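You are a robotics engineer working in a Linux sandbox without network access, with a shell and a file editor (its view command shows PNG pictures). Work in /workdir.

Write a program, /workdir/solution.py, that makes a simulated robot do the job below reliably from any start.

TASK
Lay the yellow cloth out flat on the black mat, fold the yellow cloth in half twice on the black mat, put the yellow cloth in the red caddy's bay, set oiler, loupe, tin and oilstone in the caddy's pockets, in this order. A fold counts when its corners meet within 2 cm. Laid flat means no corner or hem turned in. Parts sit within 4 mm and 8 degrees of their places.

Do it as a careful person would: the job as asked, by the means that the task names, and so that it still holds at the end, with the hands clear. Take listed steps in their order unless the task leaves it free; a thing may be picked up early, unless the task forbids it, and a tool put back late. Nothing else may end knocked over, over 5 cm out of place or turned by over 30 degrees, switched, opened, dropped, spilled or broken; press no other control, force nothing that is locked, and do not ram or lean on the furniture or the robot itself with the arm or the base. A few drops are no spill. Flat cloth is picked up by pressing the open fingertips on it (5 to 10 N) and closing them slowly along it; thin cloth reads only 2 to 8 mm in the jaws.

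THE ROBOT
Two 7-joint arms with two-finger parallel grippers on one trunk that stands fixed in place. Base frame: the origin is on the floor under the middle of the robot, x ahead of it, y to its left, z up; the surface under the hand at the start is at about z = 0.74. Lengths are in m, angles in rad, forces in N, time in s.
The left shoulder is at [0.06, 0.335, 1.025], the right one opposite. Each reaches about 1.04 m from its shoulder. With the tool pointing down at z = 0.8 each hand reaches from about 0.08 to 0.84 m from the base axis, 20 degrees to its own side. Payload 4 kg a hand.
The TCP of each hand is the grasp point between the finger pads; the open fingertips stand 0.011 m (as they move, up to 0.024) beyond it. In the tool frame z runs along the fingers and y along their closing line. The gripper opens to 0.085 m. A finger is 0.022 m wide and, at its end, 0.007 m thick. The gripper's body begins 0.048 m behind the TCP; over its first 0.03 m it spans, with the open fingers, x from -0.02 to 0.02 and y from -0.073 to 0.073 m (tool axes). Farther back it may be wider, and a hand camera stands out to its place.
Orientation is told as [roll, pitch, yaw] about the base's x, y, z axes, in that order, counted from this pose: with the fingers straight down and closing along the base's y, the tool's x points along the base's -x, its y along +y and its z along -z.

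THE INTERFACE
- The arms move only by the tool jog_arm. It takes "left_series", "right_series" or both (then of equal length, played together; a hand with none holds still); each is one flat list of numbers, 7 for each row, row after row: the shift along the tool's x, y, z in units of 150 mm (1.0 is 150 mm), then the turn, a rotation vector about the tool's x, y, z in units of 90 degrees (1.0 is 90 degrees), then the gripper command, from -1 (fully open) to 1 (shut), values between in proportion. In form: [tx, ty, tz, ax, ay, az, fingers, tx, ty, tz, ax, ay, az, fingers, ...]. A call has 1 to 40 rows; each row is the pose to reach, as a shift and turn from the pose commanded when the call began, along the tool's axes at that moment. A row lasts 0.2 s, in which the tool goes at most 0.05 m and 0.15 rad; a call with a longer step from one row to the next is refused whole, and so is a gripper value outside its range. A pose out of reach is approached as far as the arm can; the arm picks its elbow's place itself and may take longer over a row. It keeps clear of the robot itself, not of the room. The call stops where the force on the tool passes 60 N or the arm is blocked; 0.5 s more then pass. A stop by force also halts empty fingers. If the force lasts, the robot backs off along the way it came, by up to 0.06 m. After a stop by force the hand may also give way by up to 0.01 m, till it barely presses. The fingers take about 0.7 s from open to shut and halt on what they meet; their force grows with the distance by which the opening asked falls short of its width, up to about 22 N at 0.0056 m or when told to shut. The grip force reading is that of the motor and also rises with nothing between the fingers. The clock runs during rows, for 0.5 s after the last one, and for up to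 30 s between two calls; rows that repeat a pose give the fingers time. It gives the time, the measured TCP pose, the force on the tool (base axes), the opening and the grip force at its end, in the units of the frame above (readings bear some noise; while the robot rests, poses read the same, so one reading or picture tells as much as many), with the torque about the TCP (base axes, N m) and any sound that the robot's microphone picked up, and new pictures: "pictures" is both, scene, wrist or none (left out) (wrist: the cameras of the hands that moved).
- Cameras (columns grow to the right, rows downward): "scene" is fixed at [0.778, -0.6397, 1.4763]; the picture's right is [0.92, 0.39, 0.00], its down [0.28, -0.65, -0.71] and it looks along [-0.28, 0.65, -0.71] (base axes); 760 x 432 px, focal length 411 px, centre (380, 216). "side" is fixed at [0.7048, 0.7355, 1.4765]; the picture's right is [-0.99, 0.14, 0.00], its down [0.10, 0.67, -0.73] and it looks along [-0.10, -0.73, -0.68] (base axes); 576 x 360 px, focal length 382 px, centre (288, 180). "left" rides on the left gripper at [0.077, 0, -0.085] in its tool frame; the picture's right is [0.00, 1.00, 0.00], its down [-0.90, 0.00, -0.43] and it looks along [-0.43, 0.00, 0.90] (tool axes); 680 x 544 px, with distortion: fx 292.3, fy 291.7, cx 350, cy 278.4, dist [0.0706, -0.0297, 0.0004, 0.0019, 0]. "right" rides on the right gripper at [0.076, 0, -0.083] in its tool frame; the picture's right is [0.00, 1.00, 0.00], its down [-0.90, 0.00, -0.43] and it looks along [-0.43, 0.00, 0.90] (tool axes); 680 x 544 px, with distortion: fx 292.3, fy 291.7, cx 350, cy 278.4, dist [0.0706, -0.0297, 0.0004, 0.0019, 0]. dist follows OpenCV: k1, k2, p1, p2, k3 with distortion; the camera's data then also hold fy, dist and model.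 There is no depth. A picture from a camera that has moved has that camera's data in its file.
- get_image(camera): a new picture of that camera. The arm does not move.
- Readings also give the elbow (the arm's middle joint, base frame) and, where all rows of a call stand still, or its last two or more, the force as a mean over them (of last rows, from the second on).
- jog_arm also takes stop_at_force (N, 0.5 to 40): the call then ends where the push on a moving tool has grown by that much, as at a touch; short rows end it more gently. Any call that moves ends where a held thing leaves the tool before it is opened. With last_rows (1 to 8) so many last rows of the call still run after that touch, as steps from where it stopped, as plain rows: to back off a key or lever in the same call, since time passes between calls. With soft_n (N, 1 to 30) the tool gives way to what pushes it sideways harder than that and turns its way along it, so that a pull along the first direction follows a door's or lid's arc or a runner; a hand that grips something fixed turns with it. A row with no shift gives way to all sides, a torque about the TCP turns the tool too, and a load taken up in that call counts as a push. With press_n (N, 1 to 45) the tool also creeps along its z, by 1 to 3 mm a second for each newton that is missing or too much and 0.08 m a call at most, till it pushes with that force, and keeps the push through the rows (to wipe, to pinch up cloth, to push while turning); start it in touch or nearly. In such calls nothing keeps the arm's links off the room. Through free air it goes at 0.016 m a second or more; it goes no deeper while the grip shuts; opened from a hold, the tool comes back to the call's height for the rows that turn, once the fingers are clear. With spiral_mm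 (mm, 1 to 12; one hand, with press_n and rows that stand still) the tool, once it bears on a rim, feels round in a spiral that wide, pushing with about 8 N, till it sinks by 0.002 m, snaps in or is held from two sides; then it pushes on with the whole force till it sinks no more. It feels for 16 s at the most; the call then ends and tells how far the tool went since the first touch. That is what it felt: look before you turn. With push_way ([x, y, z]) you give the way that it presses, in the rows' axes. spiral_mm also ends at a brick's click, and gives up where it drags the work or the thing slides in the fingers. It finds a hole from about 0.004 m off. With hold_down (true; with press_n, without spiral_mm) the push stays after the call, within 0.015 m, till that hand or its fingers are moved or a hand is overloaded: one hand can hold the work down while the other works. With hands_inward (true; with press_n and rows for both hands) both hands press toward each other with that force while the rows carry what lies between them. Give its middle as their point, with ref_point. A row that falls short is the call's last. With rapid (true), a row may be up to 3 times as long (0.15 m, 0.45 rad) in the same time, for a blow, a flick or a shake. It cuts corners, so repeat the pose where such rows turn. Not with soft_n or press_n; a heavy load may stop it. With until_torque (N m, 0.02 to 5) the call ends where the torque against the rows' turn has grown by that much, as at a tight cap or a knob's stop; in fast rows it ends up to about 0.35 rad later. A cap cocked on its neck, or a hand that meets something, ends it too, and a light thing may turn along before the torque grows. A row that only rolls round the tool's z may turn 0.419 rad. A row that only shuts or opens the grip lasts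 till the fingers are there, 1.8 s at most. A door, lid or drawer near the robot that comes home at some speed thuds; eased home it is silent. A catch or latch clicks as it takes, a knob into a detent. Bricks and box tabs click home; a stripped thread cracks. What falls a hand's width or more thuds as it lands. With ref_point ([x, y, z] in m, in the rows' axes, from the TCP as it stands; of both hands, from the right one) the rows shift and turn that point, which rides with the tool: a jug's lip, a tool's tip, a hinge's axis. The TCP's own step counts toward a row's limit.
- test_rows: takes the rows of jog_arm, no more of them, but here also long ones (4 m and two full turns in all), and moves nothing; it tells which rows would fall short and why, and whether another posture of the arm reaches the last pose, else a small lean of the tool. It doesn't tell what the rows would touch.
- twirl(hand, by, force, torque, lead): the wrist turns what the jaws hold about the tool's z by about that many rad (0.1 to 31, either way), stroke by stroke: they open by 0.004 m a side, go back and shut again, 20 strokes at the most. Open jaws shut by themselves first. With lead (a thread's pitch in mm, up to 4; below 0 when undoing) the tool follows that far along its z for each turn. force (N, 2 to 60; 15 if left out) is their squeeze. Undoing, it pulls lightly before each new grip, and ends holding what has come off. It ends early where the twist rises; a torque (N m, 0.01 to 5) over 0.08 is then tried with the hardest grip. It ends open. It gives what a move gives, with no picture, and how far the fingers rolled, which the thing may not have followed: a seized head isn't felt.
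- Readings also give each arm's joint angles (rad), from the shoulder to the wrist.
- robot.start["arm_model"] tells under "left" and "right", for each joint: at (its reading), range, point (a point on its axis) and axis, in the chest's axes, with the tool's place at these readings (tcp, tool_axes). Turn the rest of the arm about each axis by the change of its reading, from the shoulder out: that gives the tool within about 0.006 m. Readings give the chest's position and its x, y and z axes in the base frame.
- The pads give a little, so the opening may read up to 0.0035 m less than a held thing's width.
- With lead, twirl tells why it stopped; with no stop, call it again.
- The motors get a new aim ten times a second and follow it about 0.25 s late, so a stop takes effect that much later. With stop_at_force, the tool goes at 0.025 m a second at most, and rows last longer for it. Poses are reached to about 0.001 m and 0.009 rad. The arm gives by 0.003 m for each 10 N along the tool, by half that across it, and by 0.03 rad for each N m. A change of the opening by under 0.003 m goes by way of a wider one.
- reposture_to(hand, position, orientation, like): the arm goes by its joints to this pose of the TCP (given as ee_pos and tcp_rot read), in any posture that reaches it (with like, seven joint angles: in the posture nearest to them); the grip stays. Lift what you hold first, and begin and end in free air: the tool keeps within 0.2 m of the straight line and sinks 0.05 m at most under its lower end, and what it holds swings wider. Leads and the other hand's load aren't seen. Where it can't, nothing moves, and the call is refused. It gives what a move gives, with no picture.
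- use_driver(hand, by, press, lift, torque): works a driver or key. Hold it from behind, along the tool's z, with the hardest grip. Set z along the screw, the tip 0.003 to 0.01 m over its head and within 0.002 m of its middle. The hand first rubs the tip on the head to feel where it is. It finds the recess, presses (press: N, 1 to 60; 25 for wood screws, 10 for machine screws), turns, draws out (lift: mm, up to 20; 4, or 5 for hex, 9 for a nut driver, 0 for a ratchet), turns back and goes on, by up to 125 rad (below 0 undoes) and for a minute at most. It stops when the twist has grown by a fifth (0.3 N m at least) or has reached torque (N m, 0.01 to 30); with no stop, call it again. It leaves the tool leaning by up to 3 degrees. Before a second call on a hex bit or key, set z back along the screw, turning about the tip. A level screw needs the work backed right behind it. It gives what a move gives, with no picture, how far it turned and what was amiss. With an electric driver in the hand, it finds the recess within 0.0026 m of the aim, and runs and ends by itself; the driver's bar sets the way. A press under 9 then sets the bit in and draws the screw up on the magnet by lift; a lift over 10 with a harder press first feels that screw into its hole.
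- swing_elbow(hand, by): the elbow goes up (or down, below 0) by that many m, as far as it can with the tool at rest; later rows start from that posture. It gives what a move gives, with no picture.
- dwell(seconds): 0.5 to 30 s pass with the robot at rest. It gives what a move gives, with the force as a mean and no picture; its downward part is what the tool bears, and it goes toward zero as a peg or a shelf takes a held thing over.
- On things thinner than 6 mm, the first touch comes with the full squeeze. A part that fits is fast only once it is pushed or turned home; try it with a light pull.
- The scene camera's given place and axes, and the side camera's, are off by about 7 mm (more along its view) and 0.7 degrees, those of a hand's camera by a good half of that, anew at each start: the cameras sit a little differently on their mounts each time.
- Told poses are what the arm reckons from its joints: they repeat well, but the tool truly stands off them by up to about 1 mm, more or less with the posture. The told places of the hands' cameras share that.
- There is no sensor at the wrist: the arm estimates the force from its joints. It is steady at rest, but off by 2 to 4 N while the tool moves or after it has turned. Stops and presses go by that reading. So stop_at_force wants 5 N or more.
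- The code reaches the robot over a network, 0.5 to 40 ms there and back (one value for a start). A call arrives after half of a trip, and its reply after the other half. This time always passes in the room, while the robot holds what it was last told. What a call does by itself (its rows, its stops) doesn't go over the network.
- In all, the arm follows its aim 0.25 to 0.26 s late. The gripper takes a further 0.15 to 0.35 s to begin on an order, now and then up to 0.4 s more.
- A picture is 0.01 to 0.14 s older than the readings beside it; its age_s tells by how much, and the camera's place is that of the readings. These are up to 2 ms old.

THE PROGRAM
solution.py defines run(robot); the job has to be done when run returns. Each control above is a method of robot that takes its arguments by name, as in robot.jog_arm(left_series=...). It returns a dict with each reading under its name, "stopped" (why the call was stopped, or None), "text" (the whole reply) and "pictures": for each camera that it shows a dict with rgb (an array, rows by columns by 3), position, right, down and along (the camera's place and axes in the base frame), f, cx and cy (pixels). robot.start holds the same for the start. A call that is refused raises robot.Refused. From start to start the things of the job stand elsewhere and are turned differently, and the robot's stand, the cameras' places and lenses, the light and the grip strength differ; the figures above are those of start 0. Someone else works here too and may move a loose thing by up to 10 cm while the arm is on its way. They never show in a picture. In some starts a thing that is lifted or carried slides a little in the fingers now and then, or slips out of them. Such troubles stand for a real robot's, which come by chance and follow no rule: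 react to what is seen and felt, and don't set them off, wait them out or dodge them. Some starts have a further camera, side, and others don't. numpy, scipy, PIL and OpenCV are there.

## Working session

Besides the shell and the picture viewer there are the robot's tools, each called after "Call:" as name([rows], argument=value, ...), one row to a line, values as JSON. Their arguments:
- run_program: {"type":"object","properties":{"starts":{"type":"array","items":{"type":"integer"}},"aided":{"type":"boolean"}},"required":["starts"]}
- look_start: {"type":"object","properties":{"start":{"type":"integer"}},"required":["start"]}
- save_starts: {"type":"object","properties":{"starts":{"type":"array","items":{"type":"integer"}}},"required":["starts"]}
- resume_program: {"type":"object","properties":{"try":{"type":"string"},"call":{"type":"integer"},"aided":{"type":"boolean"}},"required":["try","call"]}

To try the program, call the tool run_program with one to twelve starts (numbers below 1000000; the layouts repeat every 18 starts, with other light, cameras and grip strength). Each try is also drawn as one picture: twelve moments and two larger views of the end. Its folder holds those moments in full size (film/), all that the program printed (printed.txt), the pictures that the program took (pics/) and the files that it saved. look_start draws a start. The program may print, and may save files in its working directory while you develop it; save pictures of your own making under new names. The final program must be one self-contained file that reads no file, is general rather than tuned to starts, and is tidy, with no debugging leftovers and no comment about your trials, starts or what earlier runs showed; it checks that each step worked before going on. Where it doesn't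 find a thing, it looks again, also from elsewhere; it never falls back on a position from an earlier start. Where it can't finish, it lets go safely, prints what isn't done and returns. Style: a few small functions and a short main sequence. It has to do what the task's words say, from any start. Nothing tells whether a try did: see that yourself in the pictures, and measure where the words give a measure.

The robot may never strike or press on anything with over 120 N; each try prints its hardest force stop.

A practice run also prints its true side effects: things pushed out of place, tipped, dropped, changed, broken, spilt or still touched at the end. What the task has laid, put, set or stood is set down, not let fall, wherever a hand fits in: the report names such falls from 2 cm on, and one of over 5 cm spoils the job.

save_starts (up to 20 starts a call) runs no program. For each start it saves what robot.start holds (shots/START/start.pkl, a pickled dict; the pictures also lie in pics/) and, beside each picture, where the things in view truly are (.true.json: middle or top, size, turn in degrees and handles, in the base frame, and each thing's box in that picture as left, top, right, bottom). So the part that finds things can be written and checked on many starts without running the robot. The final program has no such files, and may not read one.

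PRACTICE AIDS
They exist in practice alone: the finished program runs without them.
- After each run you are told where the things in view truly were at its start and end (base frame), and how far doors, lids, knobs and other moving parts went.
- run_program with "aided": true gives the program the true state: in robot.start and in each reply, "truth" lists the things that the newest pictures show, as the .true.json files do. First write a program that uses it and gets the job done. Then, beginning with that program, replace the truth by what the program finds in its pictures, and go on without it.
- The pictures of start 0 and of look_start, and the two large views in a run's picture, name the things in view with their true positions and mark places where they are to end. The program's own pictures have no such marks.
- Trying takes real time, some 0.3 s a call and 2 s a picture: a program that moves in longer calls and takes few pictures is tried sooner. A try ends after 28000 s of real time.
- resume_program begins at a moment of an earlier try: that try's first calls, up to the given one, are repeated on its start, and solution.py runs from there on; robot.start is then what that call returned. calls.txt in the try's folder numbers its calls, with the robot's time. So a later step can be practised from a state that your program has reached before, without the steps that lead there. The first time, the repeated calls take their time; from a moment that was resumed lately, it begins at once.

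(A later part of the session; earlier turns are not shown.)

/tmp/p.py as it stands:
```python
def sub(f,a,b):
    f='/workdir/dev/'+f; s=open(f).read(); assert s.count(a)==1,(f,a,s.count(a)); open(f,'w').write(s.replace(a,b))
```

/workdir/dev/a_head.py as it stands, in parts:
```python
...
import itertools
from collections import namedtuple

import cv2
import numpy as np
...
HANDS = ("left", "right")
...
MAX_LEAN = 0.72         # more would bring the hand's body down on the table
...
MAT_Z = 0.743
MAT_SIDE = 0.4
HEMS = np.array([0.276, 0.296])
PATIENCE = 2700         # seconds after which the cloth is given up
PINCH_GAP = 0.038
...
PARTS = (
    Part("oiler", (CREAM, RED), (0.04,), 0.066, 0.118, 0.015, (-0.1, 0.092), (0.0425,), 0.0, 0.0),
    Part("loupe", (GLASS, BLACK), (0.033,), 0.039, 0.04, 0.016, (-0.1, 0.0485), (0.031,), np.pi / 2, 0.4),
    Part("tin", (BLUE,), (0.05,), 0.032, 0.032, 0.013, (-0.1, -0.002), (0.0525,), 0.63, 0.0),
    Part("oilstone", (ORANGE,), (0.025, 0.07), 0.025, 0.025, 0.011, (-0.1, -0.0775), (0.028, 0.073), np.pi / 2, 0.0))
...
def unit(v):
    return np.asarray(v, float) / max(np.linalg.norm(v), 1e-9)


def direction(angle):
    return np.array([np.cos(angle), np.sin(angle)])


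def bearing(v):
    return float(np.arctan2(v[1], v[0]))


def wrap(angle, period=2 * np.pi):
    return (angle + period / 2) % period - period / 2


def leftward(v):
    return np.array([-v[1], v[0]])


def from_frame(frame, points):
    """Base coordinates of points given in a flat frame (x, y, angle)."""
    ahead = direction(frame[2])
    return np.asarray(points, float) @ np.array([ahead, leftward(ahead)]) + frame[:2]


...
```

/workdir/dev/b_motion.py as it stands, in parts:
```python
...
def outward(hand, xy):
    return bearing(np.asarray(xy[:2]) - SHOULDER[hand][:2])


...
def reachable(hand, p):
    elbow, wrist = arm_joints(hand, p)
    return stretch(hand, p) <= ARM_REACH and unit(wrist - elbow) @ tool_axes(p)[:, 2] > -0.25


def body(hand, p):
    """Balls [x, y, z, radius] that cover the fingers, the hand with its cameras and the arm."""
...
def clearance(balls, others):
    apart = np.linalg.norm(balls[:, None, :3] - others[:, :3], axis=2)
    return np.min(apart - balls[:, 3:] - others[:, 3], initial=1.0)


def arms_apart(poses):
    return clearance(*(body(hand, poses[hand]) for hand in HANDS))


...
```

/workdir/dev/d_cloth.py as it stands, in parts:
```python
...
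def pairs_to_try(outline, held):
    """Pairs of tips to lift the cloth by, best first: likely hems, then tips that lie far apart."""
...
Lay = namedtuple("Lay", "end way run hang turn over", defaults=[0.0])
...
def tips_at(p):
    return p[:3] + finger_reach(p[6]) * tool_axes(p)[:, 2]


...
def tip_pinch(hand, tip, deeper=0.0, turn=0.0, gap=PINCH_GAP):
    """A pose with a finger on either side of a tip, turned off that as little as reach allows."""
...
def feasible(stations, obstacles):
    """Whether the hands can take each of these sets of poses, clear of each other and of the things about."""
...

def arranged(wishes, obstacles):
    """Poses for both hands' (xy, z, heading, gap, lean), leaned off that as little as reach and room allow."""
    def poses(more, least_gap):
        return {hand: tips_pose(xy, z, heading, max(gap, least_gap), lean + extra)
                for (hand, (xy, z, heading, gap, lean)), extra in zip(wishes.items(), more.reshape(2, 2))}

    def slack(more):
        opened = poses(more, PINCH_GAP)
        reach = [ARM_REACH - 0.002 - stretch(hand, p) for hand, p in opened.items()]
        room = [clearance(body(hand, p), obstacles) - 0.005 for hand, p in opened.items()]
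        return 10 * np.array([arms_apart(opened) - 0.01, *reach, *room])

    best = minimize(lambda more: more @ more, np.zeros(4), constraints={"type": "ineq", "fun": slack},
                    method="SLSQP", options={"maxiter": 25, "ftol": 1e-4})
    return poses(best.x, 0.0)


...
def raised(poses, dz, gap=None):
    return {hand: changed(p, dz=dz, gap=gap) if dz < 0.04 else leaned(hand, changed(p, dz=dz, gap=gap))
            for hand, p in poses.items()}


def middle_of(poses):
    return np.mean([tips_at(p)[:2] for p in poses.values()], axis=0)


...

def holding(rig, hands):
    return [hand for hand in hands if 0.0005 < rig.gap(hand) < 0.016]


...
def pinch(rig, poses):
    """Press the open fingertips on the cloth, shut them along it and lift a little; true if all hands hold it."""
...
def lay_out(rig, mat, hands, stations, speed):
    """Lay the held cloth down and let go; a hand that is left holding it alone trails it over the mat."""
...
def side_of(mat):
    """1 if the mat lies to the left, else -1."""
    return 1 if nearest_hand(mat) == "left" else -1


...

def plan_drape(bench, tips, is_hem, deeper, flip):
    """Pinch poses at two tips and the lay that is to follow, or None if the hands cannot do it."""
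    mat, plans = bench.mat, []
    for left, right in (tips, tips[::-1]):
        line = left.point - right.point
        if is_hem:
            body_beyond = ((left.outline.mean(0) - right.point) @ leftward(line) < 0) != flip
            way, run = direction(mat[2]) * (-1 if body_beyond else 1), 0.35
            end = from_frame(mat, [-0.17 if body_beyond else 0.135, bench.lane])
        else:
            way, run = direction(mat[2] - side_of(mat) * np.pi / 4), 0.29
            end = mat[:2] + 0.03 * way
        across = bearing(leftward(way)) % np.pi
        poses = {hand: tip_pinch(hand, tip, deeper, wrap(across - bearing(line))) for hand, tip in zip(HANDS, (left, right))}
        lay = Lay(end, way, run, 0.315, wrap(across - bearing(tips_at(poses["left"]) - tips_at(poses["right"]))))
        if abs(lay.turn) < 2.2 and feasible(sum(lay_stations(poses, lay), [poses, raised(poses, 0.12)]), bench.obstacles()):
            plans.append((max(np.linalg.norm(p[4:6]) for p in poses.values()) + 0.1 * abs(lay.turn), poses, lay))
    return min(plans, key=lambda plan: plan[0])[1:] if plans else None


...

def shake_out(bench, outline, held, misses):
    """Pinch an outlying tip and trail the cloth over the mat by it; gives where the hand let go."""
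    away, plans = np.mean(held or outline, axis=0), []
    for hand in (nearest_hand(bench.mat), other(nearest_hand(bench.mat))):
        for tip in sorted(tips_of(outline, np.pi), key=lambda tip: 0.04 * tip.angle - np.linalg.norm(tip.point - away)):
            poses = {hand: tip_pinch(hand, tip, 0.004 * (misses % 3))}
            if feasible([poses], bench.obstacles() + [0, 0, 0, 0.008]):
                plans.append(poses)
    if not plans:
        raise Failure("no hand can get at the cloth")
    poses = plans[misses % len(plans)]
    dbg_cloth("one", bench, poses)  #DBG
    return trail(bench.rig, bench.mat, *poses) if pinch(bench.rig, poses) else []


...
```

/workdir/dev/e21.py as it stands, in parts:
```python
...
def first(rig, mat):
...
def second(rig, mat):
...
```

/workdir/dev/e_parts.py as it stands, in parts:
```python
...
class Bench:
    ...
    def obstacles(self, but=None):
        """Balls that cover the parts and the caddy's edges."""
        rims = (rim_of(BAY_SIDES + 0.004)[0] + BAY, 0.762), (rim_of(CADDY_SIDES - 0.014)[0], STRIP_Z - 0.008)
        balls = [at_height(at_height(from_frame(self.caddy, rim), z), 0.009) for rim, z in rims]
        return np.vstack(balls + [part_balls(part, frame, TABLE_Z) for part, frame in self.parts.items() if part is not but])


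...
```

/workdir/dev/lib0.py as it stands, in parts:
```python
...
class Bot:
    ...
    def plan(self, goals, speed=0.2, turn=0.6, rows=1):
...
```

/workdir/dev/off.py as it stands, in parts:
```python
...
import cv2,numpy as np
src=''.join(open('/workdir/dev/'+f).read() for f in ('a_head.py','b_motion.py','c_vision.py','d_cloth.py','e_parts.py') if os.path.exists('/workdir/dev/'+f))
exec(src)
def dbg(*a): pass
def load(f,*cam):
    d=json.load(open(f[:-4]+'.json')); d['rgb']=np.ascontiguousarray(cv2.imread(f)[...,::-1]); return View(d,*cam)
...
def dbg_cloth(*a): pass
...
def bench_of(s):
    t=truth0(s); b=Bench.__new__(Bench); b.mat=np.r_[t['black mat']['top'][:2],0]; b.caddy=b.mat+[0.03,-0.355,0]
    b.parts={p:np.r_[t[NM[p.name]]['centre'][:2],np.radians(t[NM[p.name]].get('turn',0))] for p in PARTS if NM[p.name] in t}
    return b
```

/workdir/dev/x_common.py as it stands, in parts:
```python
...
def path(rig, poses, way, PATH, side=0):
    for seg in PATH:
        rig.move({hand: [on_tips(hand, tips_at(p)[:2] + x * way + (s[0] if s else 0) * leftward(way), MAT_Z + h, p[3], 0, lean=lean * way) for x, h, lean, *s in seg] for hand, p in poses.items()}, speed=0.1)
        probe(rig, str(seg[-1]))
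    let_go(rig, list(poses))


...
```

View /tmp/m.png

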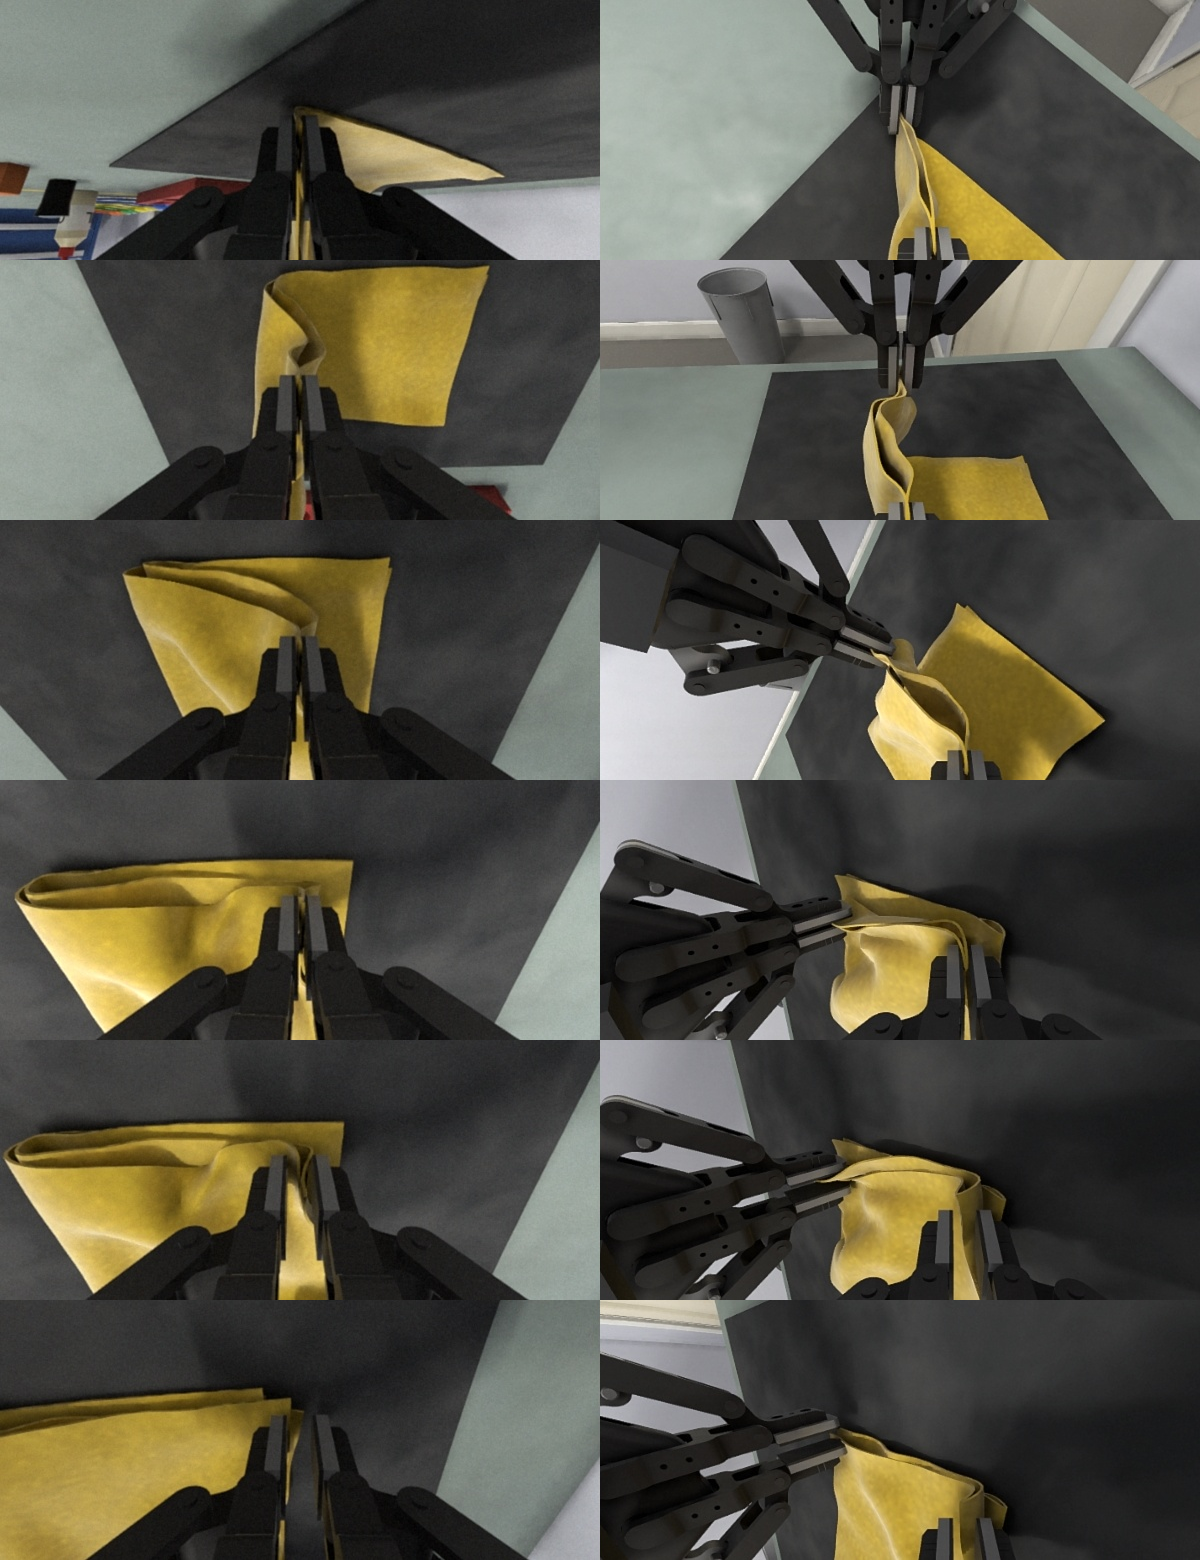

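```bash
cd /workdir; python3 - <<'E'
exec(open('/tmp/p.py').read())
s=open('/workdir/dev/d_cloth.py').read()
a=s.index('def plan_drape('); b=s.index('def shake_out(')
s=s[:a]+'''def drape_plans(bench, tips, is_hem, deeper):
    """Ways to lay the cloth out by two tips: how awkward each is, its pinch poses, and what gives its stations."""
    mat = bench.mat
    for (left, right), sense in itertools.product((tips, tips[::-1]), (0, np.pi)):
        line, pair = left.point - right.point, dict(zip(HANDS, (left, right)))
        way = direction(mat[2] - side_of(mat) * np.pi / 4)
        turn = wrap(sense + (mat[2] if is_hem else bearing(leftward(way))) - bearing(line))
        # Cloth that is turned over is twisted at its corners, so that they still point outward.
        turned_over = is_hem and ((left.outline.mean(0) - right.point) @ leftward(line) < 0) == (sense == 0)
        twists = {hand: turn + turned_over * np.clip(2 * wrap(bearing(line) - tip.inward, np.pi), -1.6, 1.6) for hand, tip in pair.items()}
        poses = {hand: tip_pinch(hand, tip, deeper, twists[hand]) for hand, tip in pair.items()}
        if is_hem:
            stations = partial(edge_stations, bench, hang=0.315, end=-0.155, turn=turn, twists=twists)
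        else:
            stations = partial(lay_stations, lay=Lay(mat[:2] + 0.03 * way, way, 0.29, 0.315, turn))
        if abs(turn) < 2.2 and feasible([poses, raised(poses, 0.12)], bench.obstacles()):
            yield max(np.linalg.norm(p[4:6]) for p in poses.values()) + 0.1 * abs(turn) + turned_over, poses, stations


def drape(bench, outline, held, deeper):
    """Let the cloth hang between both hands and lay it out; gives where they let go, None without a fit pair of tips."""
    rig = bench.rig
    for cost, is_hem, tips in pairs_to_try(outline, held)[:10]:
        dbg("PAIR", round(cost, 2), is_hem, [(np.round(t.point, 3).tolist(), round(t.angle, 2)) for t in tips])  #DBG
        for _, poses, stations in sorted(drape_plans(bench, tips, is_hem, deeper), key=lambda plan: plan[0]):
            if passable(sum(stations(poses), [poses]), bench.obstacles()):
                dbg_cloth(f"{('Hem' if _ > 1 else 'hem') if is_hem else 'far'} {cost + 40 * is_hem:.1f}", bench, poses)  #DBG
                return lay_out(rig, bench.mat, HANDS, stations(rig.poses()), 0.18) if pinch(rig, poses) else []
    return None


'''+s[b:]
open('/workdir/dev/d_cloth.py','w').write(s)
sub('a_head.py','from collections import namedtuple\n','from collections import namedtuple\nfrom functools import partial\n')
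sub('a_head.py','MAT_SIDE = 0.4\n','MAT_SIDE = 0.4\nOFF_TABLE = 0.245       # this far to the left of the mat\'s middle, cloth hangs down beside the table\n')
sub('d_cloth.py','''def holding(rig, hands):''','''def edge_stations(bench, poses, hang, end, turn, twists, leans=None):
    """The way out to hang the cloth beside the table, and the way back over the table's edge, which wipes it flat."""
    def station(xy, height, share=1.0):
        return arranged({hand: (from_frame([*xy, share * turn], tips_at(p)[:2] - middle), MAT_Z + height, p[3] + share * twists[hand], 0.0,
                                (1 - share) * p[4:6] + share * (leans[hand] if leans else 0)) for hand, p in poses.items()}, bench.obstacles())

    middle = middle_of(poses)
    x = np.linalg.norm(tips_at(poses["left"])[:2] - middle) - 0.167
    start, last = from_frame(bench.mat, [[x, OFF_TABLE], [x, end]])
    out = [station(middle, hang / 2, 0)] + [station(middle + share * (start - middle), hang, share) for share in np.linspace(0, 1, 6)]
    back = [station(xy, 0.03) for xy in np.linspace(start, last + 0.04 * unit(start - last), 5)]
    return out, [station(start, hang / 2)] + back + [station(last, 0.005)]


def holding(rig, hands):''')
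sub('d_cloth.py','''def arranged(wishes''','''def passable(stations, obstacles):
    """The same, and whether the wrists can turn that far and the arms stay apart between the stations."""
    between = ({hand: (first[hand] + second[hand]) / 2 for hand in HANDS} for first, second in zip(stations, stations[1:]))
    twists = (abs(p[3] - outward(hand, p)) for poses in stations for hand, p in poses.items())
    return feasible(stations, obstacles) and max(twists) < 2.8 and min(map(arms_apart, between)) > 0.002


def arranged(wishes''')
E
cat > dev/dry3.py <<'E'
import sys,time; sys.path.insert(0,'/workdir/dev')
exec(open('/workdir/dev/off.py').read()); exec(open('/workdir/dev/fake.py').read())
def why(st,ob):
    for k,ps in enumerate(st):
        for h,p in ps.items():
            if p[2] < MAT_Z + 0.05 and np.linalg.norm(p[4:6]) > MAX_LEAN: return f'flat{k}{h[0]}'
            if not reachable(h,p): return f'reach{k}{h[0]}'
            if clearance(body(h,p),ob)<.002: return f'obst{k}{h[0]}'
            if abs(p[3]-outward(h,p))>2.8: return f'wrist{k}{h[0]}'
        if arms_apart(ps)<.008: return f'arms{k}'
        if k and arms_apart({h:(ps[h]+st[k-1][h])/2 for h in HANDS})<.002: return f'betw{k}'
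    return 'ok%.1f'%max(np.linalg.norm(p[4:6]) for ps in st for p in ps.values())
def one(f):
    P=pickle.load(open(f,'rb'))
    if P['tag'][:3] not in('hem','Hem'): return
    s=int(f.split('start')[1].split('/')[0]); b=bench_of(s); b.parts={p:P['parts'][p.name] for p in PARTS if p.name in P['parts']}
    pairs=[t for c,h,t in pairs_to_try(P['outline'],[]) if h]
    tips=min(pairs,key=lambda t:sum(min(np.linalg.norm(x.point-tips_at(p)[:2]) for p in P['poses'].values()) for x in t))
    t=time.time(); out=[]
    for c,poses,st in sorted(drape_plans(b,tips,True,0),key=lambda p:p[0]):
        out.append('F'*(c>1)+'%d:'%np.degrees(st.keywords['turn'])+why(sum(st(poses),[poses]),b.obstacles()))
        if ':ok' in out[-1]: break
    return f"{s}/{f[-6:-4]} "+','.join(out)
from multiprocessing import Pool
R=[r for r in Pool(4).map(one,sorted(sum([glob.glob(f'/workdir/runs/{a}*/d*.pkl') for a in sys.argv[1:]],[]))) if r]
print(' | '.join(R)); print(sum('ok' in r for r in R),len(R))
E
nproc; time OMP_NUM_THREADS=1 python3 dev/dry3.py 102 101_start12
```

```text
2multiprocessing.pool.RemoteTraceback: 
"""
Traceback (most recent call last):
  File "/workdir/dev/dry3.py", line 21, in one
    out.append('F'*(c>1)+'%d:'%np.degrees(st.keywords['turn'])+why(sum(st(poses),[poses]),b.obstacles()))
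               ~~~^^~~~~
TypeError: can't multiply sequence by non-int of type 'numpy.bool'
"""

The above exception was the direct cause of the following exception:

Traceback (most recent call last):
  File "/workdir/dev/dry3.py", line 25, in <module>
    R=[r for r in Pool(4).map(one,sorted(sum([glob.glob(f'/workdir/runs/{a}*/d*.pkl') for a in sys.argv[1:]],[]))) if r]
                  ~~~~~~~~~~~^^^^^^^^^^^^^^^^^^^^^^^^^^^^^^^^^^^^^^^^^^^^^^^^^^^^^^^^^^^^^^^^^^^^^^^^^^^^^^^^^^^^^
TypeError: can't multiply sequence by non-int of type 'numpy.bool'

real	0m4.443s
user	0m6.971s
sys	0m0.225s
```

```bash
cd /workdir; wc -l dev/*.py | tail -80; cat dev/mk.sh; cat /tmp/p.py; cat dev/a_head.py dev/b_motion.py
```

```text
    96 dev/a_head.py
   210 dev/b_motion.py
   196 dev/c_vision.py
    12 dev/cz.py
   673 dev/d_cloth.py
    71 dev/dbg.py
    23 dev/dry.py
    20 dev/dry2.py
    26 dev/dry3.py
    19 dev/e1.py
    38 dev/e10.py
    21 dev/e11.py
    21 dev/e12.py
    49 dev/e13.py
    35 dev/e14.py
    43 dev/e15.py
    23 dev/e16.py
    26 dev/e17.py
    19 dev/e18.py
    26 dev/e19.py
    30 dev/e2.py
    27 dev/e20.py
    81 dev/e21.py
     8 dev/e22.py
     6 dev/e23.py
    22 dev/e24.py
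    26 dev/e25.py
    53 dev/e26.py
     4 dev/e27.py
    40 dev/e28.py
    19 dev/e29.py
    35 dev/e3.py
    31 dev/e30.py
    84 dev/e31.py
    34 dev/e32.py
    52 dev/e33.py
    71 dev/e34.py
    77 dev/e35.py
    76 dev/e36.py
     7 dev/e37.py
    29 dev/e4.py
    19 dev/e40.py
    27 dev/e41.py
    43 dev/e5.py
    47 dev/e6.py
    15 dev/e7.py
    23 dev/e8.py
    24 dev/e9.py
   300 dev/e_parts.py
     4 dev/ed.py
    17 dev/ev.py
    12 dev/f1.py
    35 dev/f_main.py
    23 dev/fake.py
     8 dev/fk.py
    13 dev/folds.py
    14 dev/hems.py
    71 dev/lib0.py
    10 dev/lint.py
    16 dev/mont.py
    10 dev/movedp.py
    10 dev/nips.py
    40 dev/off.py
   246 dev/old_d_cloth.py
     8 dev/pin.py
    11 dev/res.py
    12 dev/seq.py
     3 dev/ss.py
    25 dev/sum.py
     7 dev/t_mat.py
     8 dev/tagv.py
    14 dev/trace.py
    61 dev/x_common.py
  3635 total
#!/bin/bash
# mk.sh main.py : debug build
cd /workdir; cat dev/a_head.py dev/b_motion.py dev/c_vision.py dev/d_cloth.py $(ls dev/e_parts.py 2>/dev/null) dev/dbg.py "$@" > solution.py; python3 dev/lint.py solution.py; date
def sub(f,a,b):
    f='/workdir/dev/'+f; s=open(f).read(); assert s.count(a)==1,(f,a,s.count(a)); open(f,'w').write(s.replace(a,b))
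"""Spread and fold the yellow cloth, lay it in the caddy, then fill the caddy's pockets."""
import itertools
from collections import namedtuple
from functools import partial

import cv2
import numpy as np
from scipy import ndimage
from scipy.optimize import least_squares, minimize
from scipy.spatial.transform import Rotation

HANDS = ("left", "right")
SHOULDER = {"left": np.array([0.06, 0.335, 1.025]), "right": np.array([0.06, -0.335, 1.025])}
UPPER_ARM, FOREARM = 0.421, 0.314
ARM_REACH = 0.716       # shoulder to wrist, elbow still a little bent
ARM_FOLDED = 0.27       # the same, elbow nearly fully bent
HAND_LENGTH = 0.31      # wrist to TCP
FULL_GAP = 0.085
EMPTY = 0.0006          # shut fingers that read less hold nothing
FINGER_ROW = 305        # below this row a hand's picture shows its own fingers
MAX_LEAN = 0.72         # more would bring the hand's body down on the table
TABLE_Z = 0.74
MAT_Z = 0.743
MAT_SIDE = 0.4
OFF_TABLE = 0.245       # this far to the left of the mat's middle, cloth hangs down beside the table
HEMS = np.array([0.276, 0.296])
PATIENCE = 2700         # seconds after which the cloth is given up
PINCH_GAP = 0.038
TOW_ARM = 0.1           # the folded cloth swings round a point this far behind the crease that it is drawn by
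SQUARE = np.array([[-1, -1], [1, -1], [1, 1], [-1, 1]])
CADDY_SIDES = np.array([0.264, 0.24])
FLOOR_Z, STRIP_Z = 0.744, 0.76      # the caddy's floor, and the top of its strip of pockets
BAY = np.array([0.032, 0.0])        # the bay's middle in the caddy's frame
BAY_SIDES = np.array([0.192, 0.232])

# Colours are ranges of hue, saturation and brightness, in pictures scaled so that the mat is MAT_GREY.
MAT_GREY = 60
YELLOW = (33, 62), (0.42, 1), (40, 999)
RED = (-12, 11), (0.42, 1), (15, 999)
CREAM = (28, 62), (0.13, 0.4), (85, 999)
BLACK = (0, 360), (0, 0.45), (0, 85)
GLASS = (188, 216), (0.14, 0.5), (50, 999)
BLUE = (205, 238), (0.17, 0.68), (50, 999)
ORANGE = (12, 31), (0.42, 1), (45, 999)

# A part has `sides` (one figure if round) at the height `level`, where the fingers take it `bite` deep. Its pocket
# has the sides `hole` and lies at `pocket`; the hand fits in there at `heading` and `lean` (caddy's frame).
Part = namedtuple("Part", "name colours sides level height bite pocket hole heading lean")
PARTS = (
    Part("oiler", (CREAM, RED), (0.04,), 0.066, 0.118, 0.015, (-0.1, 0.092), (0.0425,), 0.0, 0.0),
    Part("loupe", (GLASS, BLACK), (0.033,), 0.039, 0.04, 0.016, (-0.1, 0.0485), (0.031,), np.pi / 2, 0.4),
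    Part("tin", (BLUE,), (0.05,), 0.032, 0.032, 0.013, (-0.1, -0.002), (0.0525,), 0.63, 0.0),
    Part("oilstone", (ORANGE,), (0.025, 0.07), 0.025, 0.025, 0.011, (-0.1, -0.0775), (0.028, 0.073), np.pi / 2, 0.0))


class Failure(Exception):
    """A step of the job cannot be finished."""


# ---------------------------------------------------------------- geometry

def unit(v):
    return np.asarray(v, float) / max(np.linalg.norm(v), 1e-9)


def direction(angle):
    return np.array([np.cos(angle), np.sin(angle)])


def bearing(v):
    return float(np.arctan2(v[1], v[0]))


def wrap(angle, period=2 * np.pi):
    return (angle + period / 2) % period - period / 2


def leftward(v):
    return np.array([-v[1], v[0]])


def from_frame(frame, points):
    """Base coordinates of points given in a flat frame (x, y, angle)."""
    ahead = direction(frame[2])
    return np.asarray(points, float) @ np.array([ahead, leftward(ahead)]) + frame[:2]


def to_frame(frame, points):
    ahead = direction(frame[2])
    return (np.asarray(points, float) - frame[:2]) @ np.array([ahead, leftward(ahead)]).T


def at_height(points, z):
    points = np.asarray(points, float)
    return np.concatenate([points, np.broadcast_to(z, points.shape[:-1])[..., None]], -1)


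# ---------------------------------------------------------------- motion
# A pose is [x, y, z, heading, lean x, lean y, gap]. The heading is the side on which the
# hand's camera stands; the lean is how far, and which way, the fingers point off the vertical.

def pose(xy, z, heading, gap, lean=(0.0, 0.0)):
    return np.array([xy[0], xy[1], z, heading, lean[0], lean[1], gap])


def changed(p, dz=0.0, shift=(0.0, 0.0), gap=None):
    return pose(p[:2] + shift, p[2] + dz, p[3], p[6] if gap is None else gap, p[4:6])


def tool_axes(p):
    turn = Rotation.from_rotvec([p[5], -p[4], 0]) * Rotation.from_euler("z", p[3])
    return turn.as_matrix() @ np.diag([1.0, -1.0, -1.0])


def attitude(axes, near):
    """The heading, of those that fit the one closest to `near`, and the lean of a tool with these axes."""
    lean = unit(axes[:2, 2]) * np.arccos(np.clip(-axes[2, 2], -1, 1))
    side = Rotation.from_rotvec([-lean[1], lean[0], 0]).apply(axes[:, 0])
    return near + wrap(bearing(side) - near), lean


def outward(hand, xy):
    return bearing(np.asarray(xy[:2]) - SHOULDER[hand][:2])


def arm_joints(hand, p):
    """Where the elbow and the wrist are, with the elbow held up."""
    wrist = p[:3] - HAND_LENGTH * tool_axes(p)[:, 2]
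    span = np.linalg.norm(wrist - SHOULDER[hand])
    along = unit(wrist - SHOULDER[hand])
    ahead = min((UPPER_ARM ** 2 - FOREARM ** 2 + span ** 2) / (2 * span), UPPER_ARM)
    up = unit([0, 0, 1] - along[2] * along)
    return SHOULDER[hand] + ahead * along + np.sqrt(UPPER_ARM ** 2 - ahead ** 2) * up, wrist


def stretch(hand, p):
    return np.linalg.norm(arm_joints(hand, p)[1] - SHOULDER[hand])


def reachable(hand, p):
    elbow, wrist = arm_joints(hand, p)
    return stretch(hand, p) <= ARM_REACH and unit(wrist - elbow) @ tool_axes(p)[:, 2] > -0.25


def body(hand, p):
    """Balls [x, y, z, radius] that cover the fingers, the hand with its cameras and the arm."""
    finger, knuckle = p[6] / 2 + 0.004, 0.038 + p[6] / 8
    balls = [(0.055, 0, -0.165, 0.045), (0, 0, -0.11, 0.045), (0, 0, -0.17, 0.048), (0, 0, -0.24, 0.05)]
    for side in (-1, 1):
        balls += [(0, side * finger, 0.01, 0.013), (0, side * (finger + 0.008), -0.025, 0.02),
                  (0, side * knuckle, -0.065, 0.028), (side * 0.072, 0, -0.095, 0.03)]
    balls = np.array(balls)
    balls[:, :3] = balls[:, :3] @ tool_axes(p).T + p[:3]
    elbow, wrist = arm_joints(hand, p)
    return np.vstack([balls, at_height(np.linspace(elbow, wrist, 6), 0.055), at_height(np.linspace(SHOULDER[hand], elbow, 10), 0.025)])


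def clearance(balls, others):
    apart = np.linalg.norm(balls[:, None, :3] - others[:, :3], axis=2)
    return np.min(apart - balls[:, 3:] - others[:, 3], initial=1.0)


def arms_apart(poses):
    return clearance(*(body(hand, poses[hand]) for hand in HANDS))


def leaned(hand, p, way=None):
    """The pose with just enough added lean, outward or along `way`, to be within reach."""
    way = direction(outward(hand, p)) if way is None else way
    p = p.copy()
    while not reachable(hand, p) and np.linalg.norm(p[4:6]) < 1.5:
        p[4:6] += 0.02 * way
    return p


def rest_pose(hand):
    """A pose beside the work, out of the other arm's way."""
    return pose(SHOULDER[hand][:2] * [1, 1.1] + [0.4, 0], 1.05, 0.0, FULL_GAP)


def other(hand):
    return HANDS[hand == "left"]


def nearest_hand(xy):
    return min(HANDS, key=lambda hand: np.linalg.norm(xy[:2] - SHOULDER[hand][:2]))


class Rig:
    """The robot, moved by poses in the base frame."""

    def __init__(self, robot):
        self.robot = robot
        self.state = robot.start
        self.heading = {hand: outward(hand, robot.start[hand + "_ee_pos"]) + side * robot.start[hand + "_joint angles"][6]
                        for hand, side in zip(HANDS, (-1, 1))}
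        self.grip = {hand: FULL_GAP for hand in HANDS}
        self.cameras = {}

    def gap(self, hand):
        return self.state[hand + "_finger_gap"]

    def pose(self, hand):
        """The measured pose, with the gap that was last asked for."""
        axes = Rotation.from_euler("xyz", self.state[hand + "_tcp_rot"]).as_matrix() * [-1, 1, -1]
        heading, lean = attitude(axes, self.heading[hand])
        place = self.state[hand + "_ee_pos"]
        return pose(place, place[2], heading, self.grip[hand], lean)

    def poses(self, hands=HANDS):
        return {hand: self.pose(hand) for hand in hands}

    def is_at(self, hand, p):
        return np.linalg.norm(self.pose(hand)[:3] - p[:3]) < 0.015

    def play(self, rows, **options):
        """Run one pose a row for each hand given; tells whether it ran without a stop."""
        for first in range(0, len(next(iter(rows.values()))), 40):
            series = {}
            for hand, poses in rows.items():
                start = self.pose(hand)
                axes = tool_axes(start)
                numbers = []
                for p in poses[first:first + 40]:
                    numbers += list(axes.T @ (p[:3] - start[:3]) / 0.15)
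                    numbers += list(Rotation.from_matrix(axes.T @ tool_axes(p)).as_rotvec() / (np.pi / 2))
                    numbers.append(np.clip(1 - 2 * p[6] / FULL_GAP, -1, 1))
                    self.heading[hand], self.grip[hand] = p[3], p[6]
                series[hand + "_series"] = [float(n) for n in numbers]
            self.state = self.robot.jog_arm(**series, **options)
            dbg_call(self, rows, first, options)  #DBG
            if self.state["stopped"]:
                return False
        return True

    def rows_through(self, paths, speed=0.24):
        last = {hand: self.pose(hand) for hand in paths}
        rows = {hand: [] for hand in paths}
        for goals in zip(*paths.values()):
            steps = [goal - last[hand] for hand, goal in zip(paths, goals)]
            count = max(max(np.linalg.norm(s[:3]) / (0.2 * speed), np.linalg.norm(s[3:6]) / 0.125) for s in steps)
            for hand, goal in zip(paths, goals):
                rows[hand] += list(np.linspace(last[hand], goal, int(count) + 2)[1:])
                last[hand] = goal
        return rows

    def arms_meet(self, rows):
        now = {hand: self.pose(hand) for hand in HANDS}
        least = min(arms_apart({**now, **dict(zip(rows, row))}) for row in zip(*rows.values()))
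        return least < min(0.0, arms_apart(now) - 0.005)

    def move(self, paths, speed=0.24, hold=0, **options):
        """Lead the hands through their waypoints, in step with each other."""
        rows = self.rows_through(paths, speed)
        if self.arms_meet(rows):
            raise Failure("the arms would have met")
        rows = {hand: poses + poses[-1:] * hold for hand, poses in rows.items()}
        for _ in range(4):
            if self.play(rows, **options):
                return True
            # Cloth that slides off an open finger also ends a call; the move then goes on.
            hand = next(iter(rows))
            if "left the tool" not in self.state["stopped"] or any(self.gap(h) < EMPTY and self.grip[h] == 0 for h in rows):
                break
            reached = np.argmin([np.linalg.norm(p[:6] - self.pose(hand)[:6]) for p in rows[hand]])
            rows = self.rows_through({hand: poses[reached:] for hand, poses in rows.items()})
        return False

    def travel(self, goals):
        """Take empty hands to poses in free air; where their ways cross, one draws back first."""
        paths = {hand: [goal] for hand, goal in goals.items()}
        for hand in goals:
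            if self.state[hand + "_joint angles"][5] < -0.5:
                self.unwind(hand)
        for hand in sorted(HANDS, key=lambda hand: self.arms_meet(self.rows_through({hand: [rest_pose(hand)]}))):
            if self.arms_meet(self.rows_through(paths)):
                self.go(hand, rest_pose(hand))
        self.move(paths)
        for hand, goal in goals.items():
            if not self.is_at(hand, goal) and not self.arms_meet(self.rows_through({hand: [goal]})):
                self.go(hand, goal)
        for hand, goal in goals.items():
            if not self.is_at(hand, goal):
                self.unwind(hand)
                self.go(hand, goal)

    def unwind(self, hand):
        """Bring an arm whose wrist is bent backward, or that is caught at a joint's limit, to its plain posture."""
        dbg("UNWIND", hand, self.state[hand + "_joint angles"])  #DBG
        try:
            self.state = self.robot.reposture_to(
                hand=hand, position=[float(v) for v in rest_pose(hand)[:3]], orientation=[0.0, 0.0, np.pi],
                like=[0.0, 0.2, 0.0, 1.7, 0.0, 1.25, 0.0])
            dbg_truth(self.state)  #DBG
            self.heading[hand] = 0.0
        except self.robot.Refused:
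            self.go(hand, rest_pose(hand))

    def go(self, hand, *waypoints, **options):
        return self.move({hand: waypoints}, **options)

    def picture(self, camera):
        reply = self.robot.get_image(camera=camera)
        dbg_truth(reply)  #DBG
        return View(reply["pictures"][camera], *self.cameras.get(camera, ()))
```

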